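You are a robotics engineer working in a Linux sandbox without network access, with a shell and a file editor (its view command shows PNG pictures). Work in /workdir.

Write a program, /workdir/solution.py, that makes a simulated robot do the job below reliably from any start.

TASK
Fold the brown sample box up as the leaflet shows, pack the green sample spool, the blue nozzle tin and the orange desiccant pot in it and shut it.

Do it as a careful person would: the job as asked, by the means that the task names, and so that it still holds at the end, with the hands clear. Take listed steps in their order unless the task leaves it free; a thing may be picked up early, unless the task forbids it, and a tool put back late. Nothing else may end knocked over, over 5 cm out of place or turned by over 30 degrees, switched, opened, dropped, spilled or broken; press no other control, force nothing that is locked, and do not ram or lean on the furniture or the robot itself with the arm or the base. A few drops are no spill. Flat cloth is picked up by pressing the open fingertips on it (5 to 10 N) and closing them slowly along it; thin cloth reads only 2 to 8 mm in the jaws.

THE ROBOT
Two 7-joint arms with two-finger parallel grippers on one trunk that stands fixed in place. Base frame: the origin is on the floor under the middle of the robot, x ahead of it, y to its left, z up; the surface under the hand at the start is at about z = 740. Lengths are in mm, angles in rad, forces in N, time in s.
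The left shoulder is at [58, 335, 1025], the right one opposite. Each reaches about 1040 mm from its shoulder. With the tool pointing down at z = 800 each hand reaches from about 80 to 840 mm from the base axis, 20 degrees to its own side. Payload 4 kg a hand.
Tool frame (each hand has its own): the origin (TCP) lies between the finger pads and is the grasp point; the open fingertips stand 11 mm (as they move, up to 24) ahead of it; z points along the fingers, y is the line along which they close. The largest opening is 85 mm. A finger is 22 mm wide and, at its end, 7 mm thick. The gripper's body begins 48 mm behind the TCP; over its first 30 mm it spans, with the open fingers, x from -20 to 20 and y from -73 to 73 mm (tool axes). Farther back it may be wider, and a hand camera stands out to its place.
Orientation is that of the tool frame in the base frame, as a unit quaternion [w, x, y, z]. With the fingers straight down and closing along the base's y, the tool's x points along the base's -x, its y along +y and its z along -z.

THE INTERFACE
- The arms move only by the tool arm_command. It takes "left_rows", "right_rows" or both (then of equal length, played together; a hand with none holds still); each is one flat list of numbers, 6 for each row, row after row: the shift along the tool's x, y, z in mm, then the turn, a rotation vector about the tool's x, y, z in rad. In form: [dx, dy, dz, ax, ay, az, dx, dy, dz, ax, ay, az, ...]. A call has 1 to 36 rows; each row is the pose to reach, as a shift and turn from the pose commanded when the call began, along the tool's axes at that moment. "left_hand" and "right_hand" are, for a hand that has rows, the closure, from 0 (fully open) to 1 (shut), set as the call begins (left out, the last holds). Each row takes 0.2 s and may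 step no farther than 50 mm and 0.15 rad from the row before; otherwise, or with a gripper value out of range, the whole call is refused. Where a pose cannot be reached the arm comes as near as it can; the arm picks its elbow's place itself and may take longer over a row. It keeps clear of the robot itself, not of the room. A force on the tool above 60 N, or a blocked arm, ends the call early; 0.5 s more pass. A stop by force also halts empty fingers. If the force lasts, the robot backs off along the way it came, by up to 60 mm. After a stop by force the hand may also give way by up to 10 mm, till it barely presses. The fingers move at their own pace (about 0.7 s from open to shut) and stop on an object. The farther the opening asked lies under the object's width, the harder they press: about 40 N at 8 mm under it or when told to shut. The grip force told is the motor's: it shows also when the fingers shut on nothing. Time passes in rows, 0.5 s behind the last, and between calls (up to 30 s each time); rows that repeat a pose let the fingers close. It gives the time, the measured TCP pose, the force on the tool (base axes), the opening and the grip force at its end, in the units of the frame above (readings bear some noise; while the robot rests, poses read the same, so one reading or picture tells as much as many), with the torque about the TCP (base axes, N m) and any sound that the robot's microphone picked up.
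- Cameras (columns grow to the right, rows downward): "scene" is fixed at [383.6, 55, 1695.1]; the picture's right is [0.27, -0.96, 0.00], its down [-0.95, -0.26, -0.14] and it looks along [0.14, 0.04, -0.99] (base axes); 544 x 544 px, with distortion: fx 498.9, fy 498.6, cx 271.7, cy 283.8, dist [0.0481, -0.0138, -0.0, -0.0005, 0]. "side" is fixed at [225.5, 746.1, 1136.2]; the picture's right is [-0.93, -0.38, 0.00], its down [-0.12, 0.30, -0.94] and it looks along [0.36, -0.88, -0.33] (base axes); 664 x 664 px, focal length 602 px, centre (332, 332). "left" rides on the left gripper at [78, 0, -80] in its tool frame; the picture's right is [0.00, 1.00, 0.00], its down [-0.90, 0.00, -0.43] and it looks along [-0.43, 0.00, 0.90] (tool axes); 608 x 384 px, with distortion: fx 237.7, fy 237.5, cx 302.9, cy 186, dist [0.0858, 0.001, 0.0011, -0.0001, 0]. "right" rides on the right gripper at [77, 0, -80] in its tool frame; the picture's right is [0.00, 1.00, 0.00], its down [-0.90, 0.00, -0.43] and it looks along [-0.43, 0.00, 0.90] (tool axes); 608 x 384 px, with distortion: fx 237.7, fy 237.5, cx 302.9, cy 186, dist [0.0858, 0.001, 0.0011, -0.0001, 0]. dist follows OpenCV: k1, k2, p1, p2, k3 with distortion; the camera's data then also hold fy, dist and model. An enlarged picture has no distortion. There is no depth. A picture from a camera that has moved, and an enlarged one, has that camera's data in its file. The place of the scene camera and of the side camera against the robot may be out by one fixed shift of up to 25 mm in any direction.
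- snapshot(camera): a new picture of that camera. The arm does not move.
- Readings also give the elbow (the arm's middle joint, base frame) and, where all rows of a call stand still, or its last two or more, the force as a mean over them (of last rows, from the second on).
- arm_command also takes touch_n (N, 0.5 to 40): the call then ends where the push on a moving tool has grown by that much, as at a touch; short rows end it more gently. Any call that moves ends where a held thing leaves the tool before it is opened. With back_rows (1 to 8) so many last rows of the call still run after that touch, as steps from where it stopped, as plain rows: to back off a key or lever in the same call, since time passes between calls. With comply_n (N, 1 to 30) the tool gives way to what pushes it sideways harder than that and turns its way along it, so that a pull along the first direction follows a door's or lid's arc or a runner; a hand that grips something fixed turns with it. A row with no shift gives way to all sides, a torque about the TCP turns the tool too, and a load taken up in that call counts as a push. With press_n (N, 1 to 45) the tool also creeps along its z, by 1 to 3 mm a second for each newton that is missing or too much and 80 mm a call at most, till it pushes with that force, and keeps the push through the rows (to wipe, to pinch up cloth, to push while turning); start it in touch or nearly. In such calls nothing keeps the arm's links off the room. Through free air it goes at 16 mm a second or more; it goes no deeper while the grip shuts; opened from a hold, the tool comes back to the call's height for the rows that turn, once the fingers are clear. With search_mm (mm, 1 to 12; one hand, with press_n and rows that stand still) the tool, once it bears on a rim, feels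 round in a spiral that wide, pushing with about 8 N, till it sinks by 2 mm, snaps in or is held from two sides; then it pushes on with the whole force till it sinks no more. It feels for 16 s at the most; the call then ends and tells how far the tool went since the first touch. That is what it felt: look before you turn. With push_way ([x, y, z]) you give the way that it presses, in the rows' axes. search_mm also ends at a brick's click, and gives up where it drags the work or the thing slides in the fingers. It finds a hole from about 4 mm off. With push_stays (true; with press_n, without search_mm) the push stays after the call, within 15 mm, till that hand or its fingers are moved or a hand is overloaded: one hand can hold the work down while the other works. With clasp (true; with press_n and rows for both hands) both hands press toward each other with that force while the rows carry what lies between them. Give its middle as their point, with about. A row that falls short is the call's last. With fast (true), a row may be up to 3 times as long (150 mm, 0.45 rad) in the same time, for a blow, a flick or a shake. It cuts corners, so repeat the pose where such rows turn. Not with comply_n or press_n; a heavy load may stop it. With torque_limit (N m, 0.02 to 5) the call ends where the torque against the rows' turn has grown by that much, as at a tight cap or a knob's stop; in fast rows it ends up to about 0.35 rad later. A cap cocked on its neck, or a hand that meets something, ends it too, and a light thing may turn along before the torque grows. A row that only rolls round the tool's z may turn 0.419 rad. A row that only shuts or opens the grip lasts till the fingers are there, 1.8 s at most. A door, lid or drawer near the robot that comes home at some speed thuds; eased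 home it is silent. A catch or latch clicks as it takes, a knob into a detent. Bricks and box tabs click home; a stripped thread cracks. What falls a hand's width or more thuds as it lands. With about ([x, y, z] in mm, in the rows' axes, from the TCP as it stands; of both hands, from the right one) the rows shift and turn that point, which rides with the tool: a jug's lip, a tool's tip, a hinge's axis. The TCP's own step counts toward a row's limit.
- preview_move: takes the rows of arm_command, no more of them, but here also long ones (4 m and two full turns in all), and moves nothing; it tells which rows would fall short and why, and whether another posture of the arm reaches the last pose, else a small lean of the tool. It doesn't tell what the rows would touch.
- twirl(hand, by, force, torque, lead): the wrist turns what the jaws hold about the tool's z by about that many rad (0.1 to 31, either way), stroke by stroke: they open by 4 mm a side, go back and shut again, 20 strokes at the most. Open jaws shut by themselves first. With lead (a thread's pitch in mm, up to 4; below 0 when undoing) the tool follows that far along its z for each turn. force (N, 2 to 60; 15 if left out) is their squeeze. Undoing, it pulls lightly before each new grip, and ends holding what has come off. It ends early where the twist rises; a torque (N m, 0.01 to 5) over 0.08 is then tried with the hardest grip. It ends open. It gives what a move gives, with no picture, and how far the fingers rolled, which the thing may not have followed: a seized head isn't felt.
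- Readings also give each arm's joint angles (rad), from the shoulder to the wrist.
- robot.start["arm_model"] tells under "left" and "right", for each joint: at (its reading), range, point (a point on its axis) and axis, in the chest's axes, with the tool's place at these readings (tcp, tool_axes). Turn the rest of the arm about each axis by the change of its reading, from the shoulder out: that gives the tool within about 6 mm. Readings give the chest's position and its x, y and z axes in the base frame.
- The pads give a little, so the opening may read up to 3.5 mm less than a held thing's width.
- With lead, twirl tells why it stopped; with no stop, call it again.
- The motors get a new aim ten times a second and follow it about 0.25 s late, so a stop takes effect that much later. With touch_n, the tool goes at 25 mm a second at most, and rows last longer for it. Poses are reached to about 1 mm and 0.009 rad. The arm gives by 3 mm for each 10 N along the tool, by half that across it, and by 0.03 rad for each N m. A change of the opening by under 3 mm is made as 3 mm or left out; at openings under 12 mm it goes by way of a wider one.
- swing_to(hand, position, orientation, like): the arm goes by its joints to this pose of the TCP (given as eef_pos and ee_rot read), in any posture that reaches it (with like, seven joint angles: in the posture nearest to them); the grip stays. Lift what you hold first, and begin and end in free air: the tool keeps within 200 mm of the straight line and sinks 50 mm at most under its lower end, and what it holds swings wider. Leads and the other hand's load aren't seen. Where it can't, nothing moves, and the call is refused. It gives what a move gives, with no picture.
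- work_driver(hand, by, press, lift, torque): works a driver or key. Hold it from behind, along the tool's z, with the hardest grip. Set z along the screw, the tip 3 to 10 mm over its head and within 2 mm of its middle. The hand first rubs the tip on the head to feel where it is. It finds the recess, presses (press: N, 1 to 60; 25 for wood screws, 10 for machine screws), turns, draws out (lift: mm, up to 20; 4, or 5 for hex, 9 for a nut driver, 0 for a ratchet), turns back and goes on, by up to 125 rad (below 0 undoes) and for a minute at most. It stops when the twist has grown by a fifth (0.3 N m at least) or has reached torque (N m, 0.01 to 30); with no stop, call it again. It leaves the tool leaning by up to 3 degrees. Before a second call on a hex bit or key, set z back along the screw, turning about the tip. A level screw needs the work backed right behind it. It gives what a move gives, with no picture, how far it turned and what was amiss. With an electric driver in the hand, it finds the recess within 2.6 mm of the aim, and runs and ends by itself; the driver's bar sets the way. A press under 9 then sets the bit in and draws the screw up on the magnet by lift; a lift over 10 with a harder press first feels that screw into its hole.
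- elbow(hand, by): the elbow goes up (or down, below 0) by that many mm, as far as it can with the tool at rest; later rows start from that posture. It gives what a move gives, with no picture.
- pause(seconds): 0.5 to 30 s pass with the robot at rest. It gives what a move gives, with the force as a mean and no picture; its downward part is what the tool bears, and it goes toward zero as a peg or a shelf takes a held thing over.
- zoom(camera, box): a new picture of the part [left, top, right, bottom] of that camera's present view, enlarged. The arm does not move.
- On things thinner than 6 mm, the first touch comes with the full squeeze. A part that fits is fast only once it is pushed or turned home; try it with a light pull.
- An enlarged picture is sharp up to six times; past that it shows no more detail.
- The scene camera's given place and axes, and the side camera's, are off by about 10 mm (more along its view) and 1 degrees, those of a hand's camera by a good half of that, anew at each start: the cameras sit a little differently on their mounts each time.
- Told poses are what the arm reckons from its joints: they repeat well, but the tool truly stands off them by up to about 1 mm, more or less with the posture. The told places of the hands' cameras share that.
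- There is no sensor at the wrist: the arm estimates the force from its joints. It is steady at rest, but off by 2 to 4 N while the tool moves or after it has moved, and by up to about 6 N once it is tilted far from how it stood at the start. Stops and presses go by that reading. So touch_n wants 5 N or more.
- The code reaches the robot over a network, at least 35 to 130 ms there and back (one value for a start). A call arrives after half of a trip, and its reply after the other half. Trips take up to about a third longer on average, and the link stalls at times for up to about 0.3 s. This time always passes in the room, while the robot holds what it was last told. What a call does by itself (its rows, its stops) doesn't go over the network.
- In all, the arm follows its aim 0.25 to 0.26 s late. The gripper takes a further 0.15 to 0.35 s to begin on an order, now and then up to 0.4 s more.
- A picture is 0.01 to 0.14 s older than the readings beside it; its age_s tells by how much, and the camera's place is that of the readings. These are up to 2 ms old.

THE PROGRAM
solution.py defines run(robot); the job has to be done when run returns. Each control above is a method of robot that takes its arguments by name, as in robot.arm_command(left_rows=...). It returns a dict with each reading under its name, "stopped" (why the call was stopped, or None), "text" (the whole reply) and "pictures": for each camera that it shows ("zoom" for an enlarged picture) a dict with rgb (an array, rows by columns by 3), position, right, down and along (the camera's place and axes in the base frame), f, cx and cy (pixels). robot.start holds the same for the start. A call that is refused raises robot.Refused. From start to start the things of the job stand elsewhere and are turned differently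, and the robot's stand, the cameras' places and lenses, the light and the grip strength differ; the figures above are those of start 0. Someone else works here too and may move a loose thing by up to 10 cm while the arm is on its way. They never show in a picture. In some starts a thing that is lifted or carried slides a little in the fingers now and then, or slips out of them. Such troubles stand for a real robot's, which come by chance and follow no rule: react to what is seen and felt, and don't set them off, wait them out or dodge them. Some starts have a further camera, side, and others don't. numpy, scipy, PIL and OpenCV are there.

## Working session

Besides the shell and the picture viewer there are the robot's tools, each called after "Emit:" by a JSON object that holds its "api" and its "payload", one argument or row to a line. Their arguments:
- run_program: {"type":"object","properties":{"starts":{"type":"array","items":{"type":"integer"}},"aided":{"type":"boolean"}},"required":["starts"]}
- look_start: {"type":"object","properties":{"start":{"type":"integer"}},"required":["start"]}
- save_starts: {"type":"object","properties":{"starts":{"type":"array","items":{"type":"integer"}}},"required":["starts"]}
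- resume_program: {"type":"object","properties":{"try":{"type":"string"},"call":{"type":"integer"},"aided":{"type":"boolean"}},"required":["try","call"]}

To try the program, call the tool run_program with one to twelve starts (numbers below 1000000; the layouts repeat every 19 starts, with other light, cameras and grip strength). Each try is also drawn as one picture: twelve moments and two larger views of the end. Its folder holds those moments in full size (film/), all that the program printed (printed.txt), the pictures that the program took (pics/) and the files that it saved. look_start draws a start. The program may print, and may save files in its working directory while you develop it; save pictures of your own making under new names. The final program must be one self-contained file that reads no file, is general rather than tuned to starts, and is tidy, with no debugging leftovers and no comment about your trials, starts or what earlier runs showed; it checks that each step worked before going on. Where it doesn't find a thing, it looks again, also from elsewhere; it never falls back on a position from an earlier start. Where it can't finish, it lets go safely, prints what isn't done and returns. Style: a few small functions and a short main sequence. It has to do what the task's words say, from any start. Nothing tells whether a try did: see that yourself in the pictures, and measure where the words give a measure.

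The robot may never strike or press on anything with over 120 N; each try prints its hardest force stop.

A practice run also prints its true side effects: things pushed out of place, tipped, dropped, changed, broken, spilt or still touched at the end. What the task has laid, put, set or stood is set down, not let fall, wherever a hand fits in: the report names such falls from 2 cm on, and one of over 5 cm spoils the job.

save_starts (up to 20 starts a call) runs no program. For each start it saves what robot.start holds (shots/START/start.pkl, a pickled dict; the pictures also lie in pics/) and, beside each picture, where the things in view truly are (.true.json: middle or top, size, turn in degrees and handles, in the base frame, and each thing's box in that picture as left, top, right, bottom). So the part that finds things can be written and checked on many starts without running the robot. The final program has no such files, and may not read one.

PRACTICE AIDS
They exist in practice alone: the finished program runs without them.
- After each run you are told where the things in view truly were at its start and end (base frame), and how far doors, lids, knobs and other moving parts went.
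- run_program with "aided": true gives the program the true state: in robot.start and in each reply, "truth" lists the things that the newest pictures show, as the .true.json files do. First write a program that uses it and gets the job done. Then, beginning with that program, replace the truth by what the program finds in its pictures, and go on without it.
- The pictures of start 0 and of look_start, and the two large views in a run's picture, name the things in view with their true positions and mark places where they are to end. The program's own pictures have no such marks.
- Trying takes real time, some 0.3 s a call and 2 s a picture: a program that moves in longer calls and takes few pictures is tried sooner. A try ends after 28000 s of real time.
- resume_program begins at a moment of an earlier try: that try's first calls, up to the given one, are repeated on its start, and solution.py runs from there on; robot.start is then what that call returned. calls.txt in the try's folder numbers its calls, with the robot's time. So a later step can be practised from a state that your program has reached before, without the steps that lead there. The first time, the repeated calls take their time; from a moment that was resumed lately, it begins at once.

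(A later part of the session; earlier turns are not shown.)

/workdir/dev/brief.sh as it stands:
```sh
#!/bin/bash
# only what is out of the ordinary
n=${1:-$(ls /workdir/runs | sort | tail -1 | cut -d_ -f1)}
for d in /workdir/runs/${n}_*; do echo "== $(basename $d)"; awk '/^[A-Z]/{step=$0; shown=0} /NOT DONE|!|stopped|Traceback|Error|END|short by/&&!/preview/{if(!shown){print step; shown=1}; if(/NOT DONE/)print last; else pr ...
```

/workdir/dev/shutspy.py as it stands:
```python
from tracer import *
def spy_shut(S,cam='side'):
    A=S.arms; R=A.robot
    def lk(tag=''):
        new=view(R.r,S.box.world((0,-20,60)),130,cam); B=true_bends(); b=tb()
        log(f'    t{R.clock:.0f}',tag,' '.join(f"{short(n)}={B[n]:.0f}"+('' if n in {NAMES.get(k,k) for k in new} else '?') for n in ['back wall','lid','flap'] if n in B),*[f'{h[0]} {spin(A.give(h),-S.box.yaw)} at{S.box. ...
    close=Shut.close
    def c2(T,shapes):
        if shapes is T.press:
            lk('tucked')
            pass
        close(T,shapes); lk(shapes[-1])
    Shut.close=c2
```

Emit:
{"api": "run_program", "payload": {
  "starts": [38,39,44,49,52,55,56],
  "aided": true
}}

```text
start 38: the program ran to its end; ended at 658 s after 400 calls; force stops 0; side effects: none; picture: runs/109_start38/film.png
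truly, at the start (base frame, mm): brown sample box middle [439.0, 18.0, 741.0], turned -63.0 degrees; green sample spool middle [587.0, 281.0, 752.0], turned -4.0 degrees; brown sample box inside top [440.0, 19.0, 743.0], turned -63.0 degrees; blue nozzle tin middle [418.0, -199.0, 750.0], turned 10.0 degrees; orange desiccant pot middle [666.0, -98.0, 754.0], turned 102.0 degrees; brown sample box right front ear middle [408.0, -123.0, 741.0], turned to -0.0 degrees (shut 90.0, open 0.0); brown sample box right side middle [489.0, -82.0, 741.0], turned to 0.0 degrees (shut 90.0, open 0.0); brown sample box right back ear middle [569.0, -42.0, 741.0], turned to 0.0 degrees (shut 90.0, open 0.0); brown sample box front wall middle [358.0, -23.0, 741.0], turned to -0.0 degrees (shut 90.0, open 0.0); brown sample box left back ear middle [468.0, 158.0, 741.0], turned to 0.0 degrees (shut 90.0, open 0.0); brown sample box left side middle [388.0, 118.0, 741.0], turned to 0.0 degrees (shut 90.0, open 0.0); brown sample box wall top middle [337.0, -33.0, 741.0], turned to -0.0 degrees (shut 90.0, open 0.0); brown sample box inner wall middle [316.0, -44.0, 741.0], turned to -0.0 degrees (shut 90.0, open 0.0); brown sample box right lid wing middle [643.0, 6.0, 741.0], turned to 0.0 degrees (shut 90.0, open 0.0); brown sample box back wall middle [519.0, 58.0, 741.0], turned to -0.0 degrees (shut 90.0, open 0.0); brown sample box left lid wing middle [550.0, 189.0, 741.0], turned to 0.0 degrees (shut 90.0, open 0.0)
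truly, at the end (base frame, mm): brown sample box middle [481.0, -46.0, 741.0], turned -1.0 degrees; green sample spool middle [438.0, -35.0, 755.0], turned 55.0 degrees; brown sample box inside top [481.0, -44.0, 743.0], turned -1.0 degrees; blue nozzle tin middle [492.0, -37.0, 753.0], turned 90.0 degrees; orange desiccant pot middle [540.0, -38.0, 757.0], turned 175.0 degrees; yellow cloth middle [562.0, 529.0, 758.0], its own corners [[491.0, 600.0, 743.0], [561.0, 522.0, 743.0], [687.0, 484.0, 743.0], [494.0, 516.0, 743.0]], 25% lying open; brown sample box left front ear middle [414.0, -110.0, 762.0], turned to 89.5 degrees (shut 90.0, open 0.0); brown sample box wall top middle [480.0, -112.0, 782.0], turned to 91.8 degrees (shut 90.0, open 0.0); brown sample box front wall middle [480.0, -115.0, 762.0], turned to 89.3 degrees (shut 90.0, open 0.0); brown sample box inner wall middle [480.0, -108.0, 762.0], turned to 87.2 degrees (shut 90.0, open 0.0); brown sample box lid flap middle [480.0, -103.0, 765.0], turned to 85.6 degrees (shut 90.0, open 0.0); brown sample box right front ear middle [546.0, -113.0, 762.0], turned to 89.5 degrees (shut 90.0, open 0.0); brown sample box left side middle [390.0, -44.0, 762.0], turned to 89.9 degrees (shut 90.0, open 0.0); brown sample box left lid wing middle [394.0, -39.0, 766.0], turned to 89.9 degrees (shut 90.0, open 0.0); brown sample box lid middle [482.0, -38.0, 782.0], turned to 93.7 degrees (shut 90.0, open 0.0); brown sample box left back ear middle [414.0, 22.0, 762.0], turned to 89.3 degrees (shut 90.0, open 0.0)
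truly, parts that move: brown sample box right front ear turns from 90 (shut) to 0 (open) degrees: -0 at the start, -50.1 to 142.5 on the way, 89.5 at the end; brown sample box right side turns from 90 (shut) to 0 (open) degrees: 0 at the start, 0 to 152 on the way, 90.1 at the end; brown sample box right back ear turns from 90 (shut) to 0 (open) degrees: 0 at the start, -50 to 145 on the way, 89.3 at the end; brown sample box front wall turns from 90 (shut) to 0 (open) degrees: -0 at the start, -0.1 to 90.8 on the way, 89.3 at the end; brown sample box left back ear turns from 90 (shut) to 0 (open) degrees: 0 at the start, -54.3 to 152.5 on the way, 89.3 at the end; brown sample box left side turns from 90 (shut) to 0 (open) degrees: 0 at the start, 0 to 153.2 on the way, 89.9 at the end; brown sample box wall top turns from 90 (shut) to 0 (open) degrees: -0 at the start, -0.1 to 97.7 on the way, 91.8 at the end; brown sample box inner wall turns from 90 (shut) to 0 (open) degrees: -0 at the start, -0 to 109.1 on the way, 87.2 at the end

start 39: the program ran to its end; ended at 642 s after 343 calls; force stops 0; side effects: none; picture: runs/109_start39/film.png
truly, at the start (base frame, mm): brown sample box middle [498.0, 44.0, 741.0], turned -94.0 degrees; green sample spool middle [534.0, 223.0, 752.0], turned 136.0 degrees; brown sample box inside top [499.0, 44.0, 743.0], turned -94.0 degrees; blue nozzle tin middle [514.0, -197.0, 750.0], turned -149.0 degrees; orange desiccant pot middle [360.0, -187.0, 754.0], turned -66.0 degrees; brown sample box left side middle [506.0, 156.0, 741.0], turned to 0.0 degrees (shut 90.0, open 0.0); brown sample box left back ear middle [595.0, 149.0, 741.0], turned to 0.0 degrees (shut 90.0, open 0.0); brown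 sample box left front ear middle [415.0, 163.0, 741.0], turned to -0.0 degrees (shut 90.0, open 0.0); brown sample box right side middle [489.0, -68.0, 741.0], turned to 0.0 degrees (shut 90.0, open 0.0); brown sample box right back ear middle [578.0, -74.0, 741.0], turned to 0.0 degrees (shut 90.0, open 0.0); brown sample box back wall middle [587.0, 37.0, 741.0], turned to -0.0 degrees (shut 90.0, open 0.0); brown sample box front wall middle [408.0, 51.0, 741.0], turned to -0.0 degrees (shut 90.0, open 0.0); brown sample box right front ear middle [398.0, -60.0, 741.0], turned to -0.0 degrees (shut 90.0, open 0.0); brown sample box left lid wing middle [682.0, 133.0, 741.0], turned to 0.0 degrees (shut 90.0, open 0.0); brown sample box wall top middle [384.0, 53.0, 741.0], turned to -0.0 degrees (shut 90.0, open 0.0); brown sample box inner wall middle [361.0, 55.0, 741.0], turned to 0.0 degrees (shut 90.0, open 0.0)
truly, at the end (base frame, mm): brown sample box middle [490.0, -49.0, 741.0], turned 3.0 degrees; green sample spool middle [444.0, -41.0, 755.0], turned -132.0 degrees; brown sample box inside top [489.0, -47.0, 743.0], turned 3.0 degrees; blue nozzle tin middle [500.0, -37.0, 753.0], turned -86.0 degrees; orange desiccant pot middle [548.0, -38.0, 757.0], turned 26.0 degrees; yellow cloth middle [562.0, 529.0, 758.0], its own corners [[491.0, 600.0, 743.0], [561.0, 522.0, 743.0], [687.0, 484.0, 743.0], [494.0, 516.0, 743.0]], 25% lying open; brown sample box left front ear middle [427.0, -118.0, 762.0], turned to 89.5 degrees (shut 90.0, open 0.0); brown sample box wall top middle [493.0, -115.0, 782.0], turned to 92.0 degrees (shut 90.0, open 0.0); brown sample box front wall middle [493.0, -118.0, 762.0], turned to 89.3 degrees (shut 90.0, open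 0.0); planet carrier middle [619.0, -546.0, 758.0], turned -81.0 degrees; brown sample box inner wall middle [493.0, -111.0, 762.0], turned to 87.0 degrees (shut 90.0, open 0.0); brown sample box lid flap middle [493.0, -106.0, 764.0], turned to 85.5 degrees (shut 90.0, open 0.0); brown sample box left side middle [398.0, -54.0, 762.0], turned to 89.9 degrees (shut 90.0, open 0.0); ring gear middle [579.0, -672.0, 754.0], turned -108.0 degrees; brown sample box left lid wing middle [402.0, -49.0, 766.0], turned to 89.6 degrees (shut 90.0, open 0.0); brown sample box right front ear middle [559.0, -111.0, 762.0], turned to 89.5 degrees (shut 90.0, open 0.0)
truly, parts that move: brown sample box left side turns from 90 (shut) to 0 (open) degrees: 0 at the start, 0 to 153.8 on the way, 89.9 at the end; brown sample box left back ear turns from 90 (shut) to 0 (open) degrees: 0 at the start, -56.4 to 145.1 on the way, 89.3 at the end; brown sample box left front ear turns from 90 (shut) to 0 (open) degrees: -0 at the start, -56.4 to 142.1 on the way, 89.5 at the end; brown sample box right side turns from 90 (shut) to 0 (open) degrees: 0 at the start, 0 to 153.2 on the way, 90.2 at the end; brown sample box right back ear turns from 90 (shut) to 0 (open) degrees: 0 at the start, -54.2 to 152 on the way, 89.3 at the end; brown sample box back wall turns from 90 (shut) to 0 (open) degrees: -0 at the start, -0.3 to 90.7 on the way, 87 at the end; brown sample box front wall turns from 90 (shut) to 0 (open) degrees: -0 at the start, -0 to 90.8 on the way, 89.3 at the end; brown sample box right front ear turns from 90 (shut) to 0 (open) degrees: -0 at the start, -54.2 to 150.8 on the way, 89.5 at the end

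start 44: the program ran to its end; ended at 632 s after 369 calls; force stops 0; side effects: none; picture: runs/109_start44/film.png
truly, at the start (base frame, mm): brown sample box middle [473.0, 43.0, 741.0], turned -88.0 degrees; green sample spool middle [431.0, 245.0, 752.0], turned 18.0 degrees; brown sample box inside top [475.0, 43.0, 743.0], turned -88.0 degrees; blue nozzle tin middle [487.0, -152.0, 750.0], turned 33.0 degrees; orange desiccant pot middle [373.0, -145.0, 754.0], turned 95.0 degrees; brown sample box left side middle [470.0, 155.0, 741.0], turned to 0.0 degrees (shut 90.0, open 0.0); brown sample box left back ear middle [559.0, 158.0, 741.0], turned to 0.0 degrees (shut 90.0, open 0.0); brown sample box right side middle [477.0, -69.0, 741.0], turned to 0.0 degrees (shut 90.0, open 0.0); brown sample box right back ear middle [566.0, -66.0, 741.0], turned to 0.0 degrees (shut 90.0, open 0.0); brown sample box left front ear middle [378.0, 152.0, 741.0], turned to -0.0 degrees (shut 90.0, open 0.0); brown sample box left lid wing middle [647.0, 151.0, 741.0], turned to 0.0 degrees (shut 90.0, open 0.0); brown sample box back wall middle [563.0, 46.0, 741.0], turned to -0.0 degrees (shut 90.0, open 0.0); brown sample box right front ear middle [385.0, -71.0, 741.0], turned to -0.0 degrees (shut 90.0, open 0.0); brown sample box right lid wing middle [653.0, -53.0, 741.0], turned to 0.0 degrees (shut 90.0, open 0.0); brown sample box front wall middle [383.0, 40.0, 741.0], turned to -0.0 degrees (shut 90.0, open 0.0); brown sample box lid middle [647.0, 49.0, 741.0], turned to 0.0 degrees (shut 90.0, open 0.0)
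truly, at the end (base frame, mm): brown sample box middle [490.0, -41.0, 741.0], turned 1.0 degrees; green sample spool middle [446.0, -30.0, 755.0], turned 107.0 degrees; brown sample box inside top [490.0, -40.0, 743.0], turned 1.0 degrees; blue nozzle tin middle [504.0, -32.0, 753.0], turned 92.0 degrees; orange desiccant pot middle [551.0, -33.0, 757.0], turned -176.0 degrees; planet carrier middle [569.0, -496.0, 758.0], turned -81.0 degrees; yellow cloth middle [512.0, 579.0, 758.0], its own corners [[441.0, 650.0, 743.0], [511.0, 572.0, 743.0], [637.0, 534.0, 743.0], [444.0, 566.0, 743.0]], 25% lying open; ring gear middle [529.0, -622.0, 754.0], turned -108.0 degrees; brown sample box left front ear middle [425.0, -108.0, 762.0], turned to 89.5 degrees (shut 90.0, open 0.0); brown sample box wall top middle [491.0, -107.0, 782.0], turned to 91.7 degrees (shut 90.0, open 0.0); brown sample box front wall middle [491.0, -111.0, 762.0], turned to 89.3 degrees (shut 90.0, open 0.0); brown sample box inner wall middle [491.0, -103.0, 762.0], turned to 87.3 degrees (shut 90.0, open 0.0); brown sample box lid flap middle [491.0, -99.0, 763.0], turned to 84.9 degrees (shut 90.0, open 0.0); brown sample box right front ear middle [557.0, -106.0, 762.0], turned to 89.5 degrees (shut 90.0, open 0.0); brown sample box left side middle [399.0, -42.0, 762.0], turned to 89.8 degrees (shut 90.0, open 0.0); brown sample box left lid wing middle [403.0, -37.0, 765.0], turned to 90.3 degrees (shut 90.0, open 0.0)
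truly, parts that move: brown sample box left side turns from 90 (shut) to 0 (open) degrees: 0 at the start, 0 to 153.7 on the way, 89.8 at the end; brown sample box left back ear turns from 90 (shut) to 0 (open) degrees: 0 at the start, -55.9 to 150.8 on the way, 89.3 at the end; brown sample box right side turns from 90 (shut) to 0 (open) degrees: 0 at the start, 0 to 153.9 on the way, 90.1 at the end; brown sample box right back ear turns from 90 (shut) to 0 (open) degrees: 0 at the start, -56.7 to 153.9 on the way, 89.3 at the end; brown sample box left front ear turns from 90 (shut) to 0 (open) degrees: -0 at the start, -56 to 147.7 on the way, 89.5 at the end; brown sample box left lid wing turns from 90 (shut) to 0 (open) degrees: 0 at the start, 0 to 156.7 on the way, 90.3 at the end; brown sample box back wall turns from 90 (shut) to 0 (open) degrees: -0 at the start, -0.5 to 90.7 on the way, 87 at the end; brown sample box right front ear turns from 90 (shut) to 0 (open) degrees: -0 at the start, -56.7 to 152.4 on the way, 89.5 at the end

start 49: the program ran to its end; ended at 656 s after 363 calls; force stops 0; side effects: none; picture: runs/109_start49/film.png
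truly, at the start (base frame, mm): brown sample box middle [530.0, -15.0, 741.0], turned -107.0 degrees; green sample spool middle [443.0, 281.0, 752.0], turned -112.0 degrees; brown sample box inside top [532.0, -16.0, 743.0], turned -107.0 degrees; blue nozzle tin middle [447.0, -209.0, 750.0], turned 177.0 degrees; orange desiccant pot middle [569.0, -227.0, 754.0], turned 66.0 degrees; brown sample box right back ear middle [583.0, -148.0, 741.0], turned to 0.0 degrees (shut 90.0, open 0.0); brown sample box right lid wing middle [669.0, -164.0, 741.0], turned to 0.0 degrees (shut 90.0, open 0.0); brown sample box right side middle [497.0, -122.0, 741.0], turned to 0.0 degrees (shut 90.0, open 0.0); brown sample box left front ear middle [475.0, 119.0, 741.0], turned to -0.0 degrees (shut 90.0, open 0.0); brown sample box left side middle [563.0, 92.0, 741.0], turned to 0.0 degrees (shut 90.0, open 0.0); brown sample box back wall middle [616.0, -41.0, 741.0], turned to -0.0 degrees (shut 90.0, open 0.0); brown sample box right front ear middle [410.0, -95.0, 741.0], turned to -0.0 degrees (shut 90.0, open 0.0); brown sample box lid middle [697.0, -66.0, 741.0], turned to 0.0 degrees (shut 90.0, open 0.0); brown sample box left back ear middle [648.0, 66.0, 741.0], turned to 0.0 degrees (shut 90.0, open 0.0); brown sample box front wall middle [444.0, 11.0, 741.0], turned to -0.0 degrees (shut 90.0, open 0.0); brown sample box wall top middle [421.0, 18.0, 741.0], turned to -0.0 degrees (shut 90.0, open 0.0)
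truly, at the end (base frame, mm): brown sample box middle [490.0, -46.0, 741.0], turned 2.0 degrees; green sample spool middle [445.0, -37.0, 755.0], turned -24.0 degrees; brown sample box inside top [490.0, -45.0, 743.0], turned 2.0 degrees; blue nozzle tin middle [500.0, -37.0, 753.0], turned -89.0 degrees; orange desiccant pot middle [547.0, -36.0, 757.0], turned 172.0 degrees; brown sample box left front ear middle [427.0, -115.0, 762.0], turned to 89.5 degrees (shut 90.0, open 0.0); yellow cloth middle [613.0, 529.0, 758.0], its own corners [[541.0, 599.0, 743.0], [611.0, 522.0, 743.0], [738.0, 484.0, 743.0], [544.0, 516.0, 743.0]], 25% lying open; brown sample box wall top middle [493.0, -112.0, 782.0], turned to 91.8 degrees (shut 90.0, open 0.0); brown sample box front wall middle [493.0, -116.0, 762.0], turned to 89.3 degrees (shut 90.0, open 0.0); brown sample box inner wall middle [493.0, -109.0, 762.0], turned to 87.2 degrees (shut 90.0, open 0.0); brown sample box lid flap middle [492.0, -104.0, 765.0], turned to 85.8 degrees (shut 90.0, open 0.0); brown sample box left side middle [398.0, -50.0, 762.0], turned to 89.4 degrees (shut 90.0, open 0.0); brown sample box left lid wing middle [403.0, -45.0, 767.0], turned to 90.2 degrees (shut 90.0, open 0.0); brown sample box right front ear middle [558.0, -110.0, 762.0], turned to 89.5 degrees (shut 90.0, open 0.0); planet carrier middle [669.0, -546.0, 758.0], turned -81.0 degrees; brown sample box lid middle [490.0, -39.0, 782.0], turned to 93.5 degrees (shut 90.0, open 0.0)
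truly, parts that move: brown sample box right back ear turns from 90 (shut) to 0 (open) degrees: 0 at the start, -59.6 to 154.2 on the way, 89.3 at the end; brown sample box right lid wing turns from 90 (shut) to 0 (open) degrees: 0 at the start, 0 to 161.6 on the way, 94.6 at the end; brown sample box right side turns from 90 (shut) to 0 (open) degrees: 0 at the start, 0 to 154.8 on the way, 90.6 at the end; brown sample box left front ear turns from 90 (shut) to 0 (open) degrees: -0 at the start, -56.9 to 142.7 on the way, 89.5 at the end; brown sample box left side turns from 90 (shut) to 0 (open) degrees: 0 at the start, 0 to 154 on the way, 89.4 at the end; brown sample box back wall turns from 90 (shut) to 0 (open) degrees: -0 at the start, -0.6 to 90.7 on the way, 87 at the end; brown sample box right front ear turns from 90 (shut) to 0 (open) degrees: -0 at the start, -59.6 to 149.4 on the way, 89.5 at the end; brown sample box lid turns from 90 (shut) to 0 (open) degrees: 0 at the start, -0.2 to 93.5 on the way, 93.5 at the end

start 52: the program ran to its end; ended at 712 s after 374 calls; force stops 0; side effects: none; picture: runs/109_start52/film.png
truly, at the start (base frame, mm): brown sample box middle [509.0, 13.0, 741.0], turned -95.0 degrees; green sample spool middle [618.0, 219.0, 752.0], turned 55.0 degrees; brown sample box inside top [511.0, 13.0, 743.0], turned -95.0 degrees; blue nozzle tin middle [605.0, -210.0, 750.0], turned 27.0 degrees; orange desiccant pot middle [648.0, -140.0, 754.0], turned 178.0 degrees; brown sample box right side middle [499.0, -99.0, 741.0], turned to 0.0 degrees (shut 90.0, open 0.0); brown sample box right back ear middle [588.0, -106.0, 741.0], turned to 0.0 degrees (shut 90.0, open 0.0); brown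 sample box left front ear middle [428.0, 133.0, 741.0], turned to -0.0 degrees (shut 90.0, open 0.0); brown sample box left side middle [519.0, 125.0, 741.0], turned to 0.0 degrees (shut 90.0, open 0.0); brown sample box right front ear middle [408.0, -90.0, 741.0], turned to -0.0 degrees (shut 90.0, open 0.0); brown sample box right lid wing middle [676.0, -105.0, 741.0], turned to 0.0 degrees (shut 90.0, open 0.0); brown sample box front wall middle [420.0, 21.0, 741.0], turned to -0.0 degrees (shut 90.0, open 0.0); brown sample box wall top middle [396.0, 23.0, 741.0], turned to -0.0 degrees (shut 90.0, open 0.0); brown sample box inner wall middle [372.0, 26.0, 741.0], turned to -0.0 degrees (shut 90.0, open 0.0); brown sample box left back ear middle [608.0, 116.0, 741.0], turned to 0.0 degrees (shut 90.0, open 0.0); brown sample box back wall middle [598.0, 5.0, 741.0], turned to -0.0 degrees (shut 90.0, open 0.0)
truly, at the end (base frame, mm): brown sample box middle [490.0, -42.0, 741.0], turned -1.0 degrees; green sample spool middle [447.0, -30.0, 755.0], turned 142.0 degrees; brown sample box inside top [490.0, -41.0, 743.0], turned -1.0 degrees; blue nozzle tin middle [500.0, -32.0, 753.0], turned -92.0 degrees; orange desiccant pot middle [549.0, -34.0, 757.0], turned -78.0 degrees; brown sample box left front ear middle [424.0, -108.0, 762.0], turned to 89.5 degrees (shut 90.0, open 0.0); yellow cloth middle [613.0, 529.0, 758.0], its own corners [[541.0, 599.0, 743.0], [611.0, 522.0, 743.0], [738.0, 484.0, 743.0], [544.0, 516.0, 743.0]], 25% lying open; brown sample box wall top middle [489.0, -108.0, 782.0], turned to 91.1 degrees (shut 90.0, open 0.0); brown sample box front wall middle [489.0, -112.0, 762.0], turned to 89.3 degrees (shut 90.0, open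 0.0); brown sample box inner wall middle [489.0, -105.0, 762.0], turned to 87.9 degrees (shut 90.0, open 0.0); brown sample box lid flap middle [490.0, -100.0, 765.0], turned to 85.6 degrees (shut 90.0, open 0.0); brown sample box right front ear middle [555.0, -109.0, 762.0], turned to 89.5 degrees (shut 90.0, open 0.0); brown sample box left side middle [399.0, -41.0, 762.0], turned to 89.8 degrees (shut 90.0, open 0.0); brown sample box left lid wing middle [403.0, -37.0, 766.0], turned to 89.8 degrees (shut 90.0, open 0.0); brown sample box lid middle [490.0, -35.0, 782.0], turned to 93.8 degrees (shut 90.0, open 0.0); brown sample box left back ear middle [423.0, 24.0, 762.0], turned to 89.3 degrees (shut 90.0, open 0.0)
truly, parts that move: brown sample box right side turns from 90 (shut) to 0 (open) degrees: 0 at the start, 0 to 151.9 on the way, 90.2 at the end; brown sample box right back ear turns from 90 (shut) to 0 (open) degrees: 0 at the start, -49.7 to 150.2 on the way, 89.3 at the end; brown sample box left front ear turns from 90 (shut) to 0 (open) degrees: -0 at the start, -58.1 to 144.3 on the way, 89.5 at the end; brown sample box left side turns from 90 (shut) to 0 (open) degrees: 0 at the start, 0 to 154.3 on the way, 89.8 at the end; brown sample box right front ear turns from 90 (shut) to 0 (open) degrees: -0 at the start, -49.7 to 147.1 on the way, 89.5 at the end; brown sample box right lid wing turns from 90 (shut) to 0 (open) degrees: 0 at the start, 0 to 162.1 on the way, 95 at the end; brown sample box front wall turns from 90 (shut) to 0 (open) degrees: -0 at the start, -0.1 to 90.7 on the way, 89.3 at the end; brown sample box wall top turns from 90 (shut) to 0 (open) degrees: -0 at the start, -0 to 97.9 on the way, 91.1 at the end

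start 55: the program ran to its end; ended at 634 s after 354 calls; force stops 0; side effects: none; picture: runs/109_start55/film.png
truly, at the start (base frame, mm): brown sample box middle [584.0, 142.0, 741.0], turned -89.0 degrees; green sample spool middle [589.0, 333.0, 752.0], turned 142.0 degrees; brown sample box inside top [586.0, 142.0, 743.0], turned -89.0 degrees; blue nozzle tin middle [570.0, -69.0, 750.0], turned 164.0 degrees; orange desiccant pot middle [666.0, -74.0, 754.0], turned -5.0 degrees; brown sample box left front ear middle [491.0, 252.0, 741.0], turned to -0.0 degrees (shut 90.0, open 0.0); brown sample box left side middle [582.0, 254.0, 741.0], turned to 0.0 degrees (shut 90.0, open 0.0); brown sample box front wall middle [494.0, 140.0, 741.0], turned to -0.0 degrees (shut 90.0, open 0.0); brown sample box wall top middle [470.0, 140.0, 741.0], turned to -0.0 degrees (shut 90.0, open 0.0); brown sample box inner wall middle [447.0, 140.0, 741.0], turned to 0.0 degrees (shut 90.0, open 0.0); brown sample box right front ear middle [494.0, 29.0, 741.0], turned to -0.0 degrees (shut 90.0, open 0.0); brown sample box left back ear middle [672.0, 255.0, 741.0], turned to 0.0 degrees (shut 90.0, open 0.0); brown sample box back wall middle [674.0, 143.0, 741.0], turned to -0.0 degrees (shut 90.0, open 0.0); brown sample box right side middle [586.0, 30.0, 741.0], turned to 0.0 degrees (shut 90.0, open 0.0); brown sample box left lid wing middle [759.0, 247.0, 741.0], turned to 0.0 degrees (shut 90.0, open 0.0); brown sample box right back ear middle [675.0, 31.0, 741.0], turned to 0.0 degrees (shut 90.0, open 0.0)
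truly, at the end (base frame, mm): brown sample box middle [488.0, -40.0, 741.0], turned 0.0 degrees; green sample spool middle [444.0, -29.0, 755.0], turned -128.0 degrees; brown sample box inside top [488.0, -38.0, 743.0], turned 0.0 degrees; blue nozzle tin middle [501.0, -30.0, 753.0], turned -89.0 degrees; orange desiccant pot middle [546.0, -31.0, 757.0], turned 84.0 degrees; brown sample box left front ear middle [422.0, -106.0, 762.0], turned to 89.5 degrees (shut 90.0, open 0.0); brown sample box wall top middle [488.0, -106.0, 783.0], turned to 89.1 degrees (shut 90.0, open 0.0); brown sample box front wall middle [488.0, -109.0, 762.0], turned to 89.3 degrees (shut 90.0, open 0.0); brown sample box inner wall middle [488.0, -102.0, 762.0], turned to 89.9 degrees (shut 90.0, open 0.0); brown sample box lid flap middle [488.0, -98.0, 763.0], turned to 85.2 degrees (shut 90.0, open 0.0); brown sample box right front ear middle [554.0, -106.0, 762.0], turned to 89.5 degrees (shut 90.0, open 0.0); brown sample box left side middle [396.0, -40.0, 762.0], turned to 90.1 degrees (shut 90.0, open 0.0); brown sample box left lid wing middle [401.0, -35.0, 766.0], turned to 90.5 degrees (shut 90.0, open 0.0); brown sample box lid middle [488.0, -33.0, 781.0], turned to 94.3 degrees (shut 90.0, open 0.0); brown sample box left back ear middle [420.0, 26.0, 762.0], turned to 89.3 degrees (shut 90.0, open 0.0); yellow cloth middle [663.0, 629.0, 758.0], its own corners [[591.0, 699.0, 743.0], [661.0, 622.0, 743.0], [788.0, 584.0, 743.0], [594.0, 616.0, 743.0]], 25% lying open
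truly, parts that move: brown sample box left front ear turns from 90 (shut) to 0 (open) degrees: -0 at the start, -55.3 to 143.6 on the way, 89.5 at the end; brown sample box left side turns from 90 (shut) to 0 (open) degrees: 0 at the start, -0.1 to 153.5 on the way, 90.1 at the end; brown sample box front wall turns from 90 (shut) to 0 (open) degrees: -0 at the start, -0.1 to 90.8 on the way, 89.3 at the end; brown sample box wall top turns from 90 (shut) to 0 (open) degrees: -0 at the start, -0 to 98.1 on the way, 89.1 at the end; brown sample box inner wall turns from 90 (shut) to 0 (open) degrees: 0 at the start, 0 to 109 on the way, 89.9 at the end; brown sample box right front ear turns from 90 (shut) to 0 (open) degrees: -0 at the start, -52 to 142.2 on the way, 89.5 at the end; brown sample box left back ear turns from 90 (shut) to 0 (open) degrees: 0 at the start, -55.2 to 144.3 on the way, 89.3 at the end; brown sample box back wall turns from 90 (shut) to 0 (open) degrees: -0 at the start, -0.6 to 90.7 on the way, 86.9 at the end

start 56: the program ran to its end; ended at 691 s after 359 calls; force stops 0; side effects: none; picture: runs/109_start56/film.png
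truly, at the start (base frame, mm): brown sample box middle [546.0, 101.0, 741.0], turned -88.0 degrees; green sample spool middle [656.0, 259.0, 752.0], turned -142.0 degrees; brown sample box inside top [548.0, 102.0, 743.0], turned -88.0 degrees; blue nozzle tin middle [453.0, -133.0, 750.0], turned -108.0 degrees; orange desiccant pot middle [558.0, -108.0, 754.0], turned 159.0 degrees; brown sample box left front ear middle [451.0, 211.0, 741.0], turned to -0.0 degrees (shut 90.0, open 0.0); brown sample box wall top middle [432.0, 98.0, 741.0], turned to -0.0 degrees (shut 90.0, open 0.0); brown sample box inner wall middle [409.0, 97.0, 741.0], turned to 0.0 degrees (shut 90.0, open 0.0); brown sample box front wall middle [456.0, 99.0, 741.0], turned to -0.0 degrees (shut 90.0, open 0.0); brown sample box right side middle [549.0, -11.0, 741.0], turned to 0.0 degrees (shut 90.0, open 0.0); brown sample box right front ear middle [458.0, -13.0, 741.0], turned to -0.0 degrees (shut 90.0, open 0.0); brown sample box left side middle [542.0, 214.0, 741.0], turned to 0.0 degrees (shut 90.0, open 0.0); brown sample box right back ear middle [638.0, -8.0, 741.0], turned to 0.0 degrees (shut 90.0, open 0.0); brown sample box left back ear middle [631.0, 216.0, 741.0], turned to 0.0 degrees (shut 90.0, open 0.0); brown sample box back wall middle [636.0, 104.0, 741.0], turned to -0.0 degrees (shut 90.0, open 0.0); brown sample box right lid wing middle [726.0, 5.0, 741.0], turned to 0.0 degrees (shut 90.0, open 0.0)
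truly, at the end (base frame, mm): brown sample box middle [491.0, -42.0, 741.0], turned 1.0 degrees; green sample spool middle [447.0, -31.0, 755.0], turned -52.0 degrees; brown sample box inside top [491.0, -40.0, 743.0], turned 1.0 degrees; blue nozzle tin middle [502.0, -32.0, 753.0], turned 90.0 degrees; orange desiccant pot middle [549.0, -33.0, 757.0], turned -112.0 degrees; brown sample box left front ear middle [426.0, -109.0, 762.0], turned to 89.5 degrees (shut 90.0, open 0.0); brown sample box wall top middle [491.0, -108.0, 782.0], turned to 91.4 degrees (shut 90.0, open 0.0); brown sample box front wall middle [491.0, -111.0, 762.0], turned to 89.3 degrees (shut 90.0, open 0.0); brown sample box inner wall middle [491.0, -104.0, 762.0], turned to 87.6 degrees (shut 90.0, open 0.0); yellow cloth middle [612.0, 579.0, 758.0], its own corners [[541.0, 650.0, 743.0], [611.0, 572.0, 743.0], [737.0, 534.0, 743.0], [544.0, 566.0, 743.0]], 25% lying open; brown sample box lid flap middle [491.0, -100.0, 764.0], turned to 85.4 degrees (shut 90.0, open 0.0); brown sample box right front ear middle [557.0, -107.0, 762.0], turned to 89.5 degrees (shut 90.0, open 0.0); brown sample box left side middle [399.0, -43.0, 762.0], turned to 89.8 degrees (shut 90.0, open 0.0); brown sample box left lid wing middle [404.0, -38.0, 766.0], turned to 89.9 degrees (shut 90.0, open 0.0); brown sample box lid middle [491.0, -35.0, 781.0], turned to 93.9 degrees (shut 90.0, open 0.0); brown sample box left back ear middle [422.0, 23.0, 762.0], turned to 89.3 degrees (shut 90.0, open 0.0)
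truly, parts that move: brown sample box left front ear turns from 90 (shut) to 0 (open) degrees: -0 at the start, -58.8 to 145.3 on the way, 89.5 at the end; brown sample box wall top turns from 90 (shut) to 0 (open) degrees: -0 at the start, -0.1 to 97.5 on the way, 91.4 at the end; brown sample box inner wall turns from 90 (shut) to 0 (open) degrees: 0 at the start, -0.4 to 108.9 on the way, 87.6 at the end; brown sample box front wall turns from 90 (shut) to 0 (open) degrees: -0 at the start, -0.2 to 90.6 on the way, 89.3 at the end; brown sample box right side turns from 90 (shut) to 0 (open) degrees: 0 at the start, 0 to 153.6 on the way, 90.2 at the end; brown sample box right front ear turns from 90 (shut) to 0 (open) degrees: -0 at the start, -55.5 to 149.3 on the way, 89.5 at the end; brown sample box left side turns from 90 (shut) to 0 (open) degrees: 0 at the start, 0 to 154.5 on the way, 89.8 at the end; brown sample box right back ear turns from 90 (shut) to 0 (open) degrees: 0 at the start, -55.5 to 150.8 on the way, 89.3 at the end
```

```bash
cd /workdir && dev/brief.sh 109; cp -r parts backup/parts_ctx11a
```

```text
== 109_start38
Pack blue nozzle tin right 3 
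   t358 #204 stopped in row 7 (right hand): the held thing left the tool; the comma
  ! Pack: stopped in row 7 (right hand): the held thing left the tool; the commanded pose is now the measured one
  look t363 #208 box [435.7  18.6 -62.9] err [ 0.7 -1.8  0.1] 
Shut  left 44 (0, 0, (0, -10)) room 12
   END top=92 iw=87 RLW=96 bw=42 LLW=90 lid=93@43 flap=86@27
Seat  right 3 
   END top=92 iw=87 RLW=95 bw=87 LLW=90 lid=94@42 flap=86@25
  ! The box is folded, packed and shut.
== 109_start39
Shut  left 44 (0, 0, (0, -10)) room 12
   END bw=41 LLW=90 top=92 iw=87 lid=0@71 RLW=96 flap=86@24
Seat  right 3 
   END bw=41 LLW=90 top=92 iw=87 lid=94@41 RLW=95 flap=86@24
  ! The box is folded, packed and shut.
== 109_start44
Lock  left 19 (-35, -90, -10) room 36
   t311 #146 stopped in row 4 (left hand): the held thing left the tool; the comman
Shut  left 44 (0, 0, (0, -10)) room 12
   END LLW=90 bw=42 RLW=96 lid=-1@72 top=92 iw=87 flap=86@25
Seat  right 3 
   END LLW=90 bw=42 RLW=96 lid=93@42 top=92 iw=87 flap=85@23
  ! The box is folded, packed and shut.
== 109_start49
Pack green sample spool left 3 
   t344 #164 stopped in row 5 (left hand): the held thing left the tool; the comman
  ! Pack: stopped in row 5 (left hand): the held thing left the tool; the commanded pose is now the measured one
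  look t347 #168 box [ 527.1  -13.9 -107.5] err [ 0.1 -0.9 -0.5] iw=85
Shut  left 44 (0, 0, (0, -10)) room 12
   END RLW=95 bw=41 lid=94@42 top=92 iw=87 LLW=90 flap=86@25
Seat  right 3 
   END RLW=95 bw=41 lid=94@42 top=92 iw=87 LLW=90 flap=86@25
  ! The box is folded, packed and shut.
== 109_start52
Wing  left 14 (0, 0, (0, 0)) room 31
  look t494 #263 box [488.2 -39.1  -0.8] err [-1.8 -0.1 -0.8] LW=8~0
Shut  left 44 (0, 0, (0, -10)) room 12
   END RLW=95 top=91 iw=88 bw=42 LLW=90 lid=93@43 flap=86@26
Seat  right 3 
   END RLW=95 top=91 iw=88 bw=87 LLW=90 lid=94@42 flap=86@25
  ! The box is folded, packed and shut.
== 109_start55
Lock  left 29 (-35, -90, -10) room 18
   t308 #153 stopped in row 4 (left hand): the held thing left the tool; the comman
Shut  left 44 (0, 0, (0, -10)) room 12
   END top=89 iw=90 bw=41 LLW=90 lid=93@42 RLW=96 flap=86@26
Seat  right 3 
   END top=89 iw=90 bw=41 LLW=90 lid=94@41 RLW=96 flap=85@23
  ! The box is folded, packed and shut.
== 109_start56
Shut  left 44 (0, 0, (0, -10)) room 12
   END top=91 iw=88 bw=43 RLW=95 LLW=90 lid=93@43 flap=86@27
Seat  right 3 
   END top=91 iw=88 bw=43 RLW=95 LLW=90 lid=94@41 flap=85@24
  ! The box is folded, packed and shut.
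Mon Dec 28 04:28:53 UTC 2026
```

View /workdir/runs/109_start52/film.png

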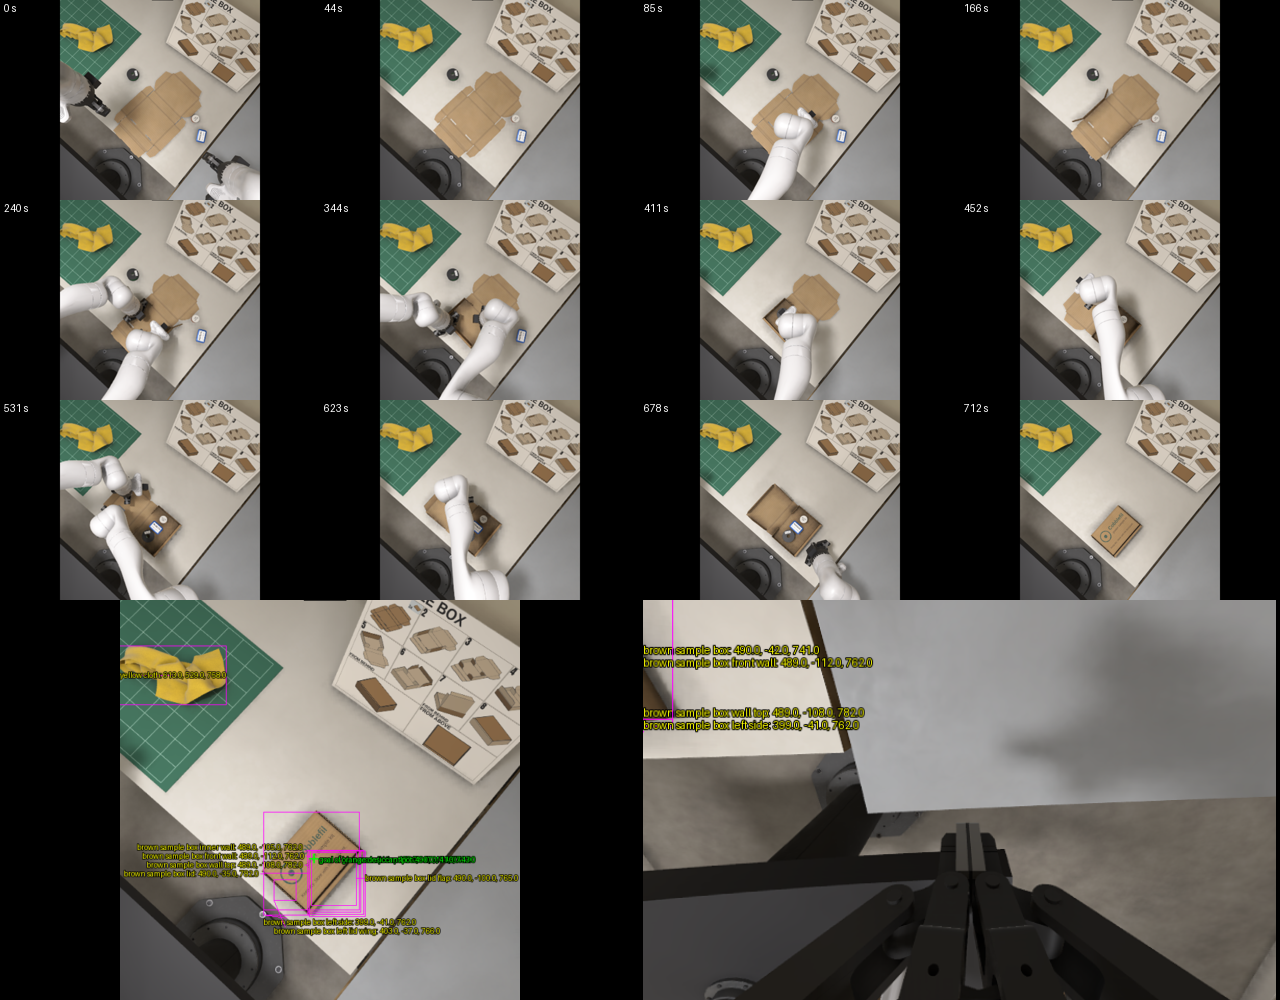

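```bash
cd /workdir && grep -l "! Pack" runs/*/log.txt | while read f; do echo "== $f"; grep -B3 -A3 "! Pack" $f | grep -E "^Pack|! Pack|tilt|  at|NOT" | cut -c1-130; done | tail -120; grep -h tilt runs/*/log.txt | tail -5; python3 -m pyflakes --version; awk 'length>120' parts/*.py | wc -l
```

```text
  ! Pack: the green sample spool has been moved
  NOT DONE
   at [-250.7  -72.1   12. ]
== runs/088_start13/log.txt
Pack blue nozzle tin left 3 39
  ! Pack: the box has been moved
  NOT DONE
   at [-177.1   52.1   10. ]
Pack blue nozzle tin left 3 39
  ! Pack: the box has been moved
  NOT DONE
   at [-178.1   53.1   10. ]
Pack blue nozzle tin left 3 39
  ! Pack: the box has been moved
  NOT DONE
   at [-178.1   53.1   10. ]
Pack blue nozzle tin left 3 39
  ! Pack: the box has been moved
  NOT DONE
   at [-178.1   54.1   10. ]
Pack blue nozzle tin left 3 39
  ! Pack: the box has been moved
  NOT DONE
   at [-179.1   54.1   10. ]
Pack blue nozzle tin left 3 39
  ! Pack: the box has been moved
  NOT DONE
   at [-180.1   55.2   10. ]
Pack blue nozzle tin left 4 39
  ! Pack: the box has been moved
  NOT DONE
   at [-180.    56.2   10. ]
Pack blue nozzle tin left 4 39
  ! Pack: the box has been moved
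  NOT DONE
   at [-181.    56.2   10. ]
Pack blue nozzle tin left 4 39
  ! Pack: the box has been moved
  NOT DONE
   at [-181.    57.2   10. ]
Pack blue nozzle tin left 4 39
  ! Pack: the box has been moved
  NOT DONE
   at [-183.    58.2   10. ]
== runs/088_start8/log.txt
   at [ 8.7  9.3 13. ]
Pack green sample spool left 3 56
  ! Pack: the green sample spool has been moved
  NOT DONE
   at [-191.5  -16.7   12. ]
Pack green sample spool left 3 56
  ! Pack: the green sample spool has been moved
  NOT DONE
   at [-191.5  -16.7   12. ]
Pack green sample spool left 3 56
  ! Pack: the green sample spool has been moved
  NOT DONE
   at [-191.5  -16.7   12. ]
Pack green sample spool left 3 56
  ! Pack: the green sample spool has been moved
  NOT DONE
   at [-191.5  -16.7   12. ]
Pack green sample spool left 3 56
  ! Pack: the green sample spool has been moved
  NOT DONE
   at [-191.5  -16.7   12. ]
Pack green sample spool left 3 56
  ! Pack: the green sample spool has been moved
  NOT DONE
   at [-191.5  -16.7   12. ]
Pack green sample spool left 3 56
  ! Pack: the green sample spool has been moved
  NOT DONE
   at [-191.5  -16.7   12. ]
Pack green sample spool left 3 56
  ! Pack: the green sample spool has been moved
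  NOT DONE
   at [-191.5  -16.7   12. ]
Pack green sample spool left 3 56
  ! Pack: the green sample spool has been moved
  NOT DONE
   at [-191.5  -16.7   12. ]
== runs/088_start9/log.txt
   at [11.1 10.4 13. ]
Pack green sample spool left 2 56
  ! Pack: the green sample spool has been moved
  NOT DONE
   at [-195.7  134.2   12. ]
Pack green sample spool left 2 56
  ! Pack: the green sample spool has been moved
  NOT DONE
   at [-195.7  134.2   12. ]
Pack green sample spool left 2 56
  ! Pack: the green sample spool has been moved
  NOT DONE
   at [-195.7  134.2   12. ]
Pack green sample spool left 2 56
  ! Pack: the green sample spool has been moved
  NOT DONE
   at [-195.7  134.2   12. ]
== runs/089_start18/log.txt
Pack green sample spool left 4 56
  ! Pack: the green sample spool has been moved
  NOT DONE
   at [-179.2  111.3   12. ]
== runs/103_start43/log.txt
Pack green sample spool left 5 56
  ! Pack: the green sample spool has been moved
  NOT DONE
   at [-265.1   82.5   12. ]
== runs/109_start38/log.txt
Pack blue nozzle tin right 3 
  ! Pack: stopped in row 7 (right hand): the held thing left the tool; the commanded pose is now the measured one
  NOT DONE
   at [115.3 -71.1  10. ]
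== runs/109_start49/log.txt
Pack green sample spool left 3 
  ! Pack: stopped in row 5 (left hand): the held thing left the tool; the commanded pose is now the measured one
  NOT DONE
   at [-254.3 -149.9   12. ]
25
python3.13: No module named pyflakes
```

```bash
cd /workdir && cat dev/exp.py dev/load.py; grep -A1 -E "^Lock|^Pack" runs/109_start39/log.txt | cut -c1-150; cat dev/shuttest.py | head -30; cat shots/1/pics/000_scene.true.json | head -40
```

```text
from load import *
import pickle
_log=None
def log(*a):
    global _log
    if _log is None: _log=open('log.txt','a')
    print(*a,file=_log,flush=True)
def short(n): return {'lid':'lid','lid flap':'flap','front wall':'fw','wall top':'top','inner wall':'iw','back wall':'bw'}.get(n,''.join(w[0] for w in n.split()).upper())
TRUE={}
def take(rep):
    new={t['name'].replace('brown sample box ',''):t for t in rep.get('truth',[]) or []}
    TRUE.update(new); return new
def truth(robot,tag='',cam='scene'):
    new=take(robot.snapshot(camera=cam)); b=TRUE['brown sample box']
    log(tag,'BOX',b['centre'],b['yaw'],b['tilt'],' '.join(f"{short(n)}={t['now']:.0f}" for n,t in sorted(new.items()) if abs(t.get('now',0))>0.5))
    return Frame(b['centre'][0],b['centre'][1],b['yaw'])
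def resume(robot):
    robot.start=dict(robot.pause(seconds=0.5)); return Arms(robot)
def say(A,F,*hs,tag=''):
    for h in hs: log(f"  {tag} t{A.reading['clock']:.0f} {h[0]} tip",F.local(A.pose(h)[:3]),'give',spin(A.give(h),-F.yaw),'F',spin(A.reading[h+'_contact_force'],-F.yaw),'w',A.opening(h))
_cams={}
def view(robot,p,size=130,cam='side'):
    if cam not in _cams or cam in HANDS: _cams[cam]=robot.snapshot(camera=cam)['pictures'][cam]
    c=_cams[cam]; H,W=c['rgb'].shape[:2]
    d=p+[0,0,740]-c['position']; z=d@c['along']; u=c['cx']+c['f']*(d@c['right'])/z; v=c['cy']+c['f']*(d@c['down'])/z; r=size*c['f']/z
    return take(robot.zoom(camera=cam,box=[int(max(0,u-r)),int(max(0,v-r)),int(min(W,u+r)),int(min(H,v+r))]))
class Aided:
    """Stands in for the vision."""
    def __init__(s,robot): s.robot=robot; take(robot.start); s.look()
    def look(s,tag=''):
        s.box=truth(s.robot,tag); return s.box
    def item(s,name):
        t=TRUE[name]; return Frame(*t['centre'][:2],t['yaw'])
    def obstacles(s,but=None):
        return np.array([[*t['centre'][:2],t['centre'][2]-740,np.hypot(*t['size'][:2])/2*(0.75 if 'tin' not in n else 1)] for n,t in TRUE.items() if n in ITEMS and n!=but]+[[0,0,-999,1]])

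def spy(A):
    """Logs stops and sounds."""
    call=A.call
    def c(control,**k):
        r=call(control,**k)
        h=re.findall('heard:.*',r['text'])
        if r['stopped'] or h or 'short by' in r['text']: log(f"  t{r['clock']:.0f}",(r['stopped'] or '')[:70],h,re.findall('.*short by.*',r['text']))
        return r
    A.call=c; return A
def items(F): log('  items',{n.split()[-1]:(F.local(np.array(t['centre'])-[0,0,740]).round().tolist(),round(wrap(t['yaw']-F.yaw)),t['tilt']) for n,t in TRUE.items() if n in ITEMS})
import glob
for _f in sorted(glob.glob('/workdir/parts/*.py')): exec(compile(open(_f).read(),_f,'exec'))
np.set_printoptions(precision=1,suppress=True,linewidth=200)
Lock  right 20 (35, 90, 10) room 36
   t314 #146  heard: click, click
--
Pack green sample spool left 3 
   hover 0.92 [-2.  0.] [-0.1  0.4]
--
Pack blue nozzle tin right 5 
   hover 0.9 [ 2. -4.] [-0.1 -1.6]
--
Pack orange desiccant pot left 3 
   hover 0.84 [ 2. -2.] [1.9 0.4]
from shutspy import *
def test(robot,dy=0,dzw=0,dzh=0,dx=0,run='089_start17',n=306):
    S=restore(robot,run,n); A=S.arms; S.bends.update(Back.bends); S.split=0
    S.box=S.box.part(dx,dy,0)
    cl=Shut.closing
    Shut.closing=lambda T,*a:(lambda p,f:(p+[0,0,dzw,0,0,0],f))(*cl(T,*a))
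    spy_shut(S); T=Shut(S); T.later=[p+[0,0,dzh,0,0,0] for p in T.later]; log('offsets',dy,dzw,dzh,dx)
    load.attempt(S,T) and load.attempt(S,Seat(S))
{"time_s": 0.0, "things": [{"name": "brown sample box", "centre": [498.0, 44.0, 741.0], "size": [183.0, 138.0, 3.0], "yaw": -94.0, "tilt": 0, "foot_top_z": [740.0, 743.0], "box": [206, 227, 311, 306]}, {"name": "green sample spool", "centre": [534.0, 223.0, 752.0], "size": [56.0, 55.0, 24.0], "yaw": 136.0, "tilt": 0, "foot_top_z": [740.0, 764.0], "box": [157, 223, 187, 254]}, {"name": "brown sample box inside", "top": [499.0, 44.0, 743.0], "size": [156.0, 101.0], "yaw": -94.0}, {"name": "blue nozzle tin", "centre": [514.0, -198.0, 750.0], "size": [59.0, 39.0, 20.0], "yaw": -149.0, "tilt": 0, "foot_top_z": [740.0, 760.0], "box": [369, 249, 401, 284]}, {"name": "orange desiccant pot", "centre": [360.0, -187.0, 754.0], "size": [35.0, 35.0, 28.0], "yaw": -66.0, "tilt": 0, "foot_top_z": [740.0, 768.0], "box": [367, 333, 388, 354]}, {"name": "brown sample box left side", "centre": [506.0, 156.0, 741.0], "moves": "turns", "axis": [1.0, -0.08, 0.0], "pivot": [505.0, 135.0, 741.0], "now": 0.0, "shut_open": [90.0, 0.0], "box": [186, 224, 221, 290]}, {"name": "brown sample box left back ear", "centre": [595.0, 149.0, 741.0], "handles": [[612.0, 139.0, 741.0]], "moves": "turns", "axis": [-0.08, -1.0, 0.0], "pivot": [572.0, 151.0, 741.0], "now": 0.0, "shut_open": [90.0, 0.0], "box": [202, 204, 225, 228]}, {"name": "brown sample box left front ear", "centre": [415.0, 163.0, 741.0], "handles": [[395.0, 156.0, 741.0]], "moves": "turns", "axis": [0.08, 1.0, 0.0], "pivot": [441.0, 162.0, 741.0], "now": -0.0, "shut_open": [90.0, 0.0], "box": [184, 286, 206, 315]}, {"name": "brown sample box right side", "centre": [489.0, -68.0, 741.0], "moves":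 "turns", "axis": [-1.0, 0.08, 0.0], "pivot": [491.0, -47.0, 741.0], "now": 0.0, "shut_open": [90.0, 0.0], "box": [301, 242, 331, 309]}, {"name": "brown sample box right back ear", "centre": [578.0, -74.0, 741.0], "handles": [[595.0, -72.0, 741.0]], "moves": "turns", "axis": [-0.08, -1.0, 0.0], "pivot": [555.0, -73.0, 741.0], "now": 0.0, "shut_open": [90.0, 0.0], "box": [313, 220, 332, 245]}, {"name": "brown sample box right front ear", "centre": [398.0, -60.0, 741.0], "handles": [[379.0, -55.0, 741.0]], "moves": "turns", "axis": [0.08, 1.0, 0.0], "pivot": [424.0, -63.0, 741.0], "now": -0.0, "shut_open": [90.0, 0.0], "box": [298, 305, 321, 334]}, {"name": "brown sample box front wall", "centre": [408.0, 51.0, 741.0], "moves": "turns", "axis": [0.08, 1.0, 0.0], "pivot": [429.0, 49.0, 741.0], "now": -0.0, "shut_open": [90.0, 0.0], "box": [201, 291, 301, 328]}, {"name": "brown sample box back wall", "centre": [587.0, 37.0, 741.0], "moves": "turns", "axis": [-0.08, -1.0, 0.0], "pivot": [567.0, 39.0, 741.0], "now": -0.0, "shut_open": [90.0, 0.0], "box": [221, 208, 314, 240]}, {"name": "brown sample box left lid wing", "centre": [682.0, 132.0, 741.0], "handles": [[692.0, 141.0, 741.0]], "moves": "turns", "axis": [1.0, -0.08, 0.0], "pivot": [678.0, 117.0, 741.0], "now": 0.0, "shut_open": [90.0, 0.0], "box": [216, 157, 239, 206]}, {"name": "brown sample box wall top", "centre": [384.0, 53.0, 741.0], "moves": "turns", "axis": [0.08, 1.0, 0.0], "pivot": [388.0, 53.0, 741.0], "now": -0.0, "shut_open": [90.0, 0.0], "box": [203, 312, 296, 330]}, {"name": "brown sample box inner wall", "centre": [361.0, 55.0, 741.0], "handles": [[349.0, 56.0, 741.0]], "moves": "turns", "axis": [0.08, 1.0, 0.0], "pivot": [381.0, 53.0, 741.0], "now": 0.0, "shut_open": [90.0, 0.0], "box": [201, 315, 295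, 350]}]}
```

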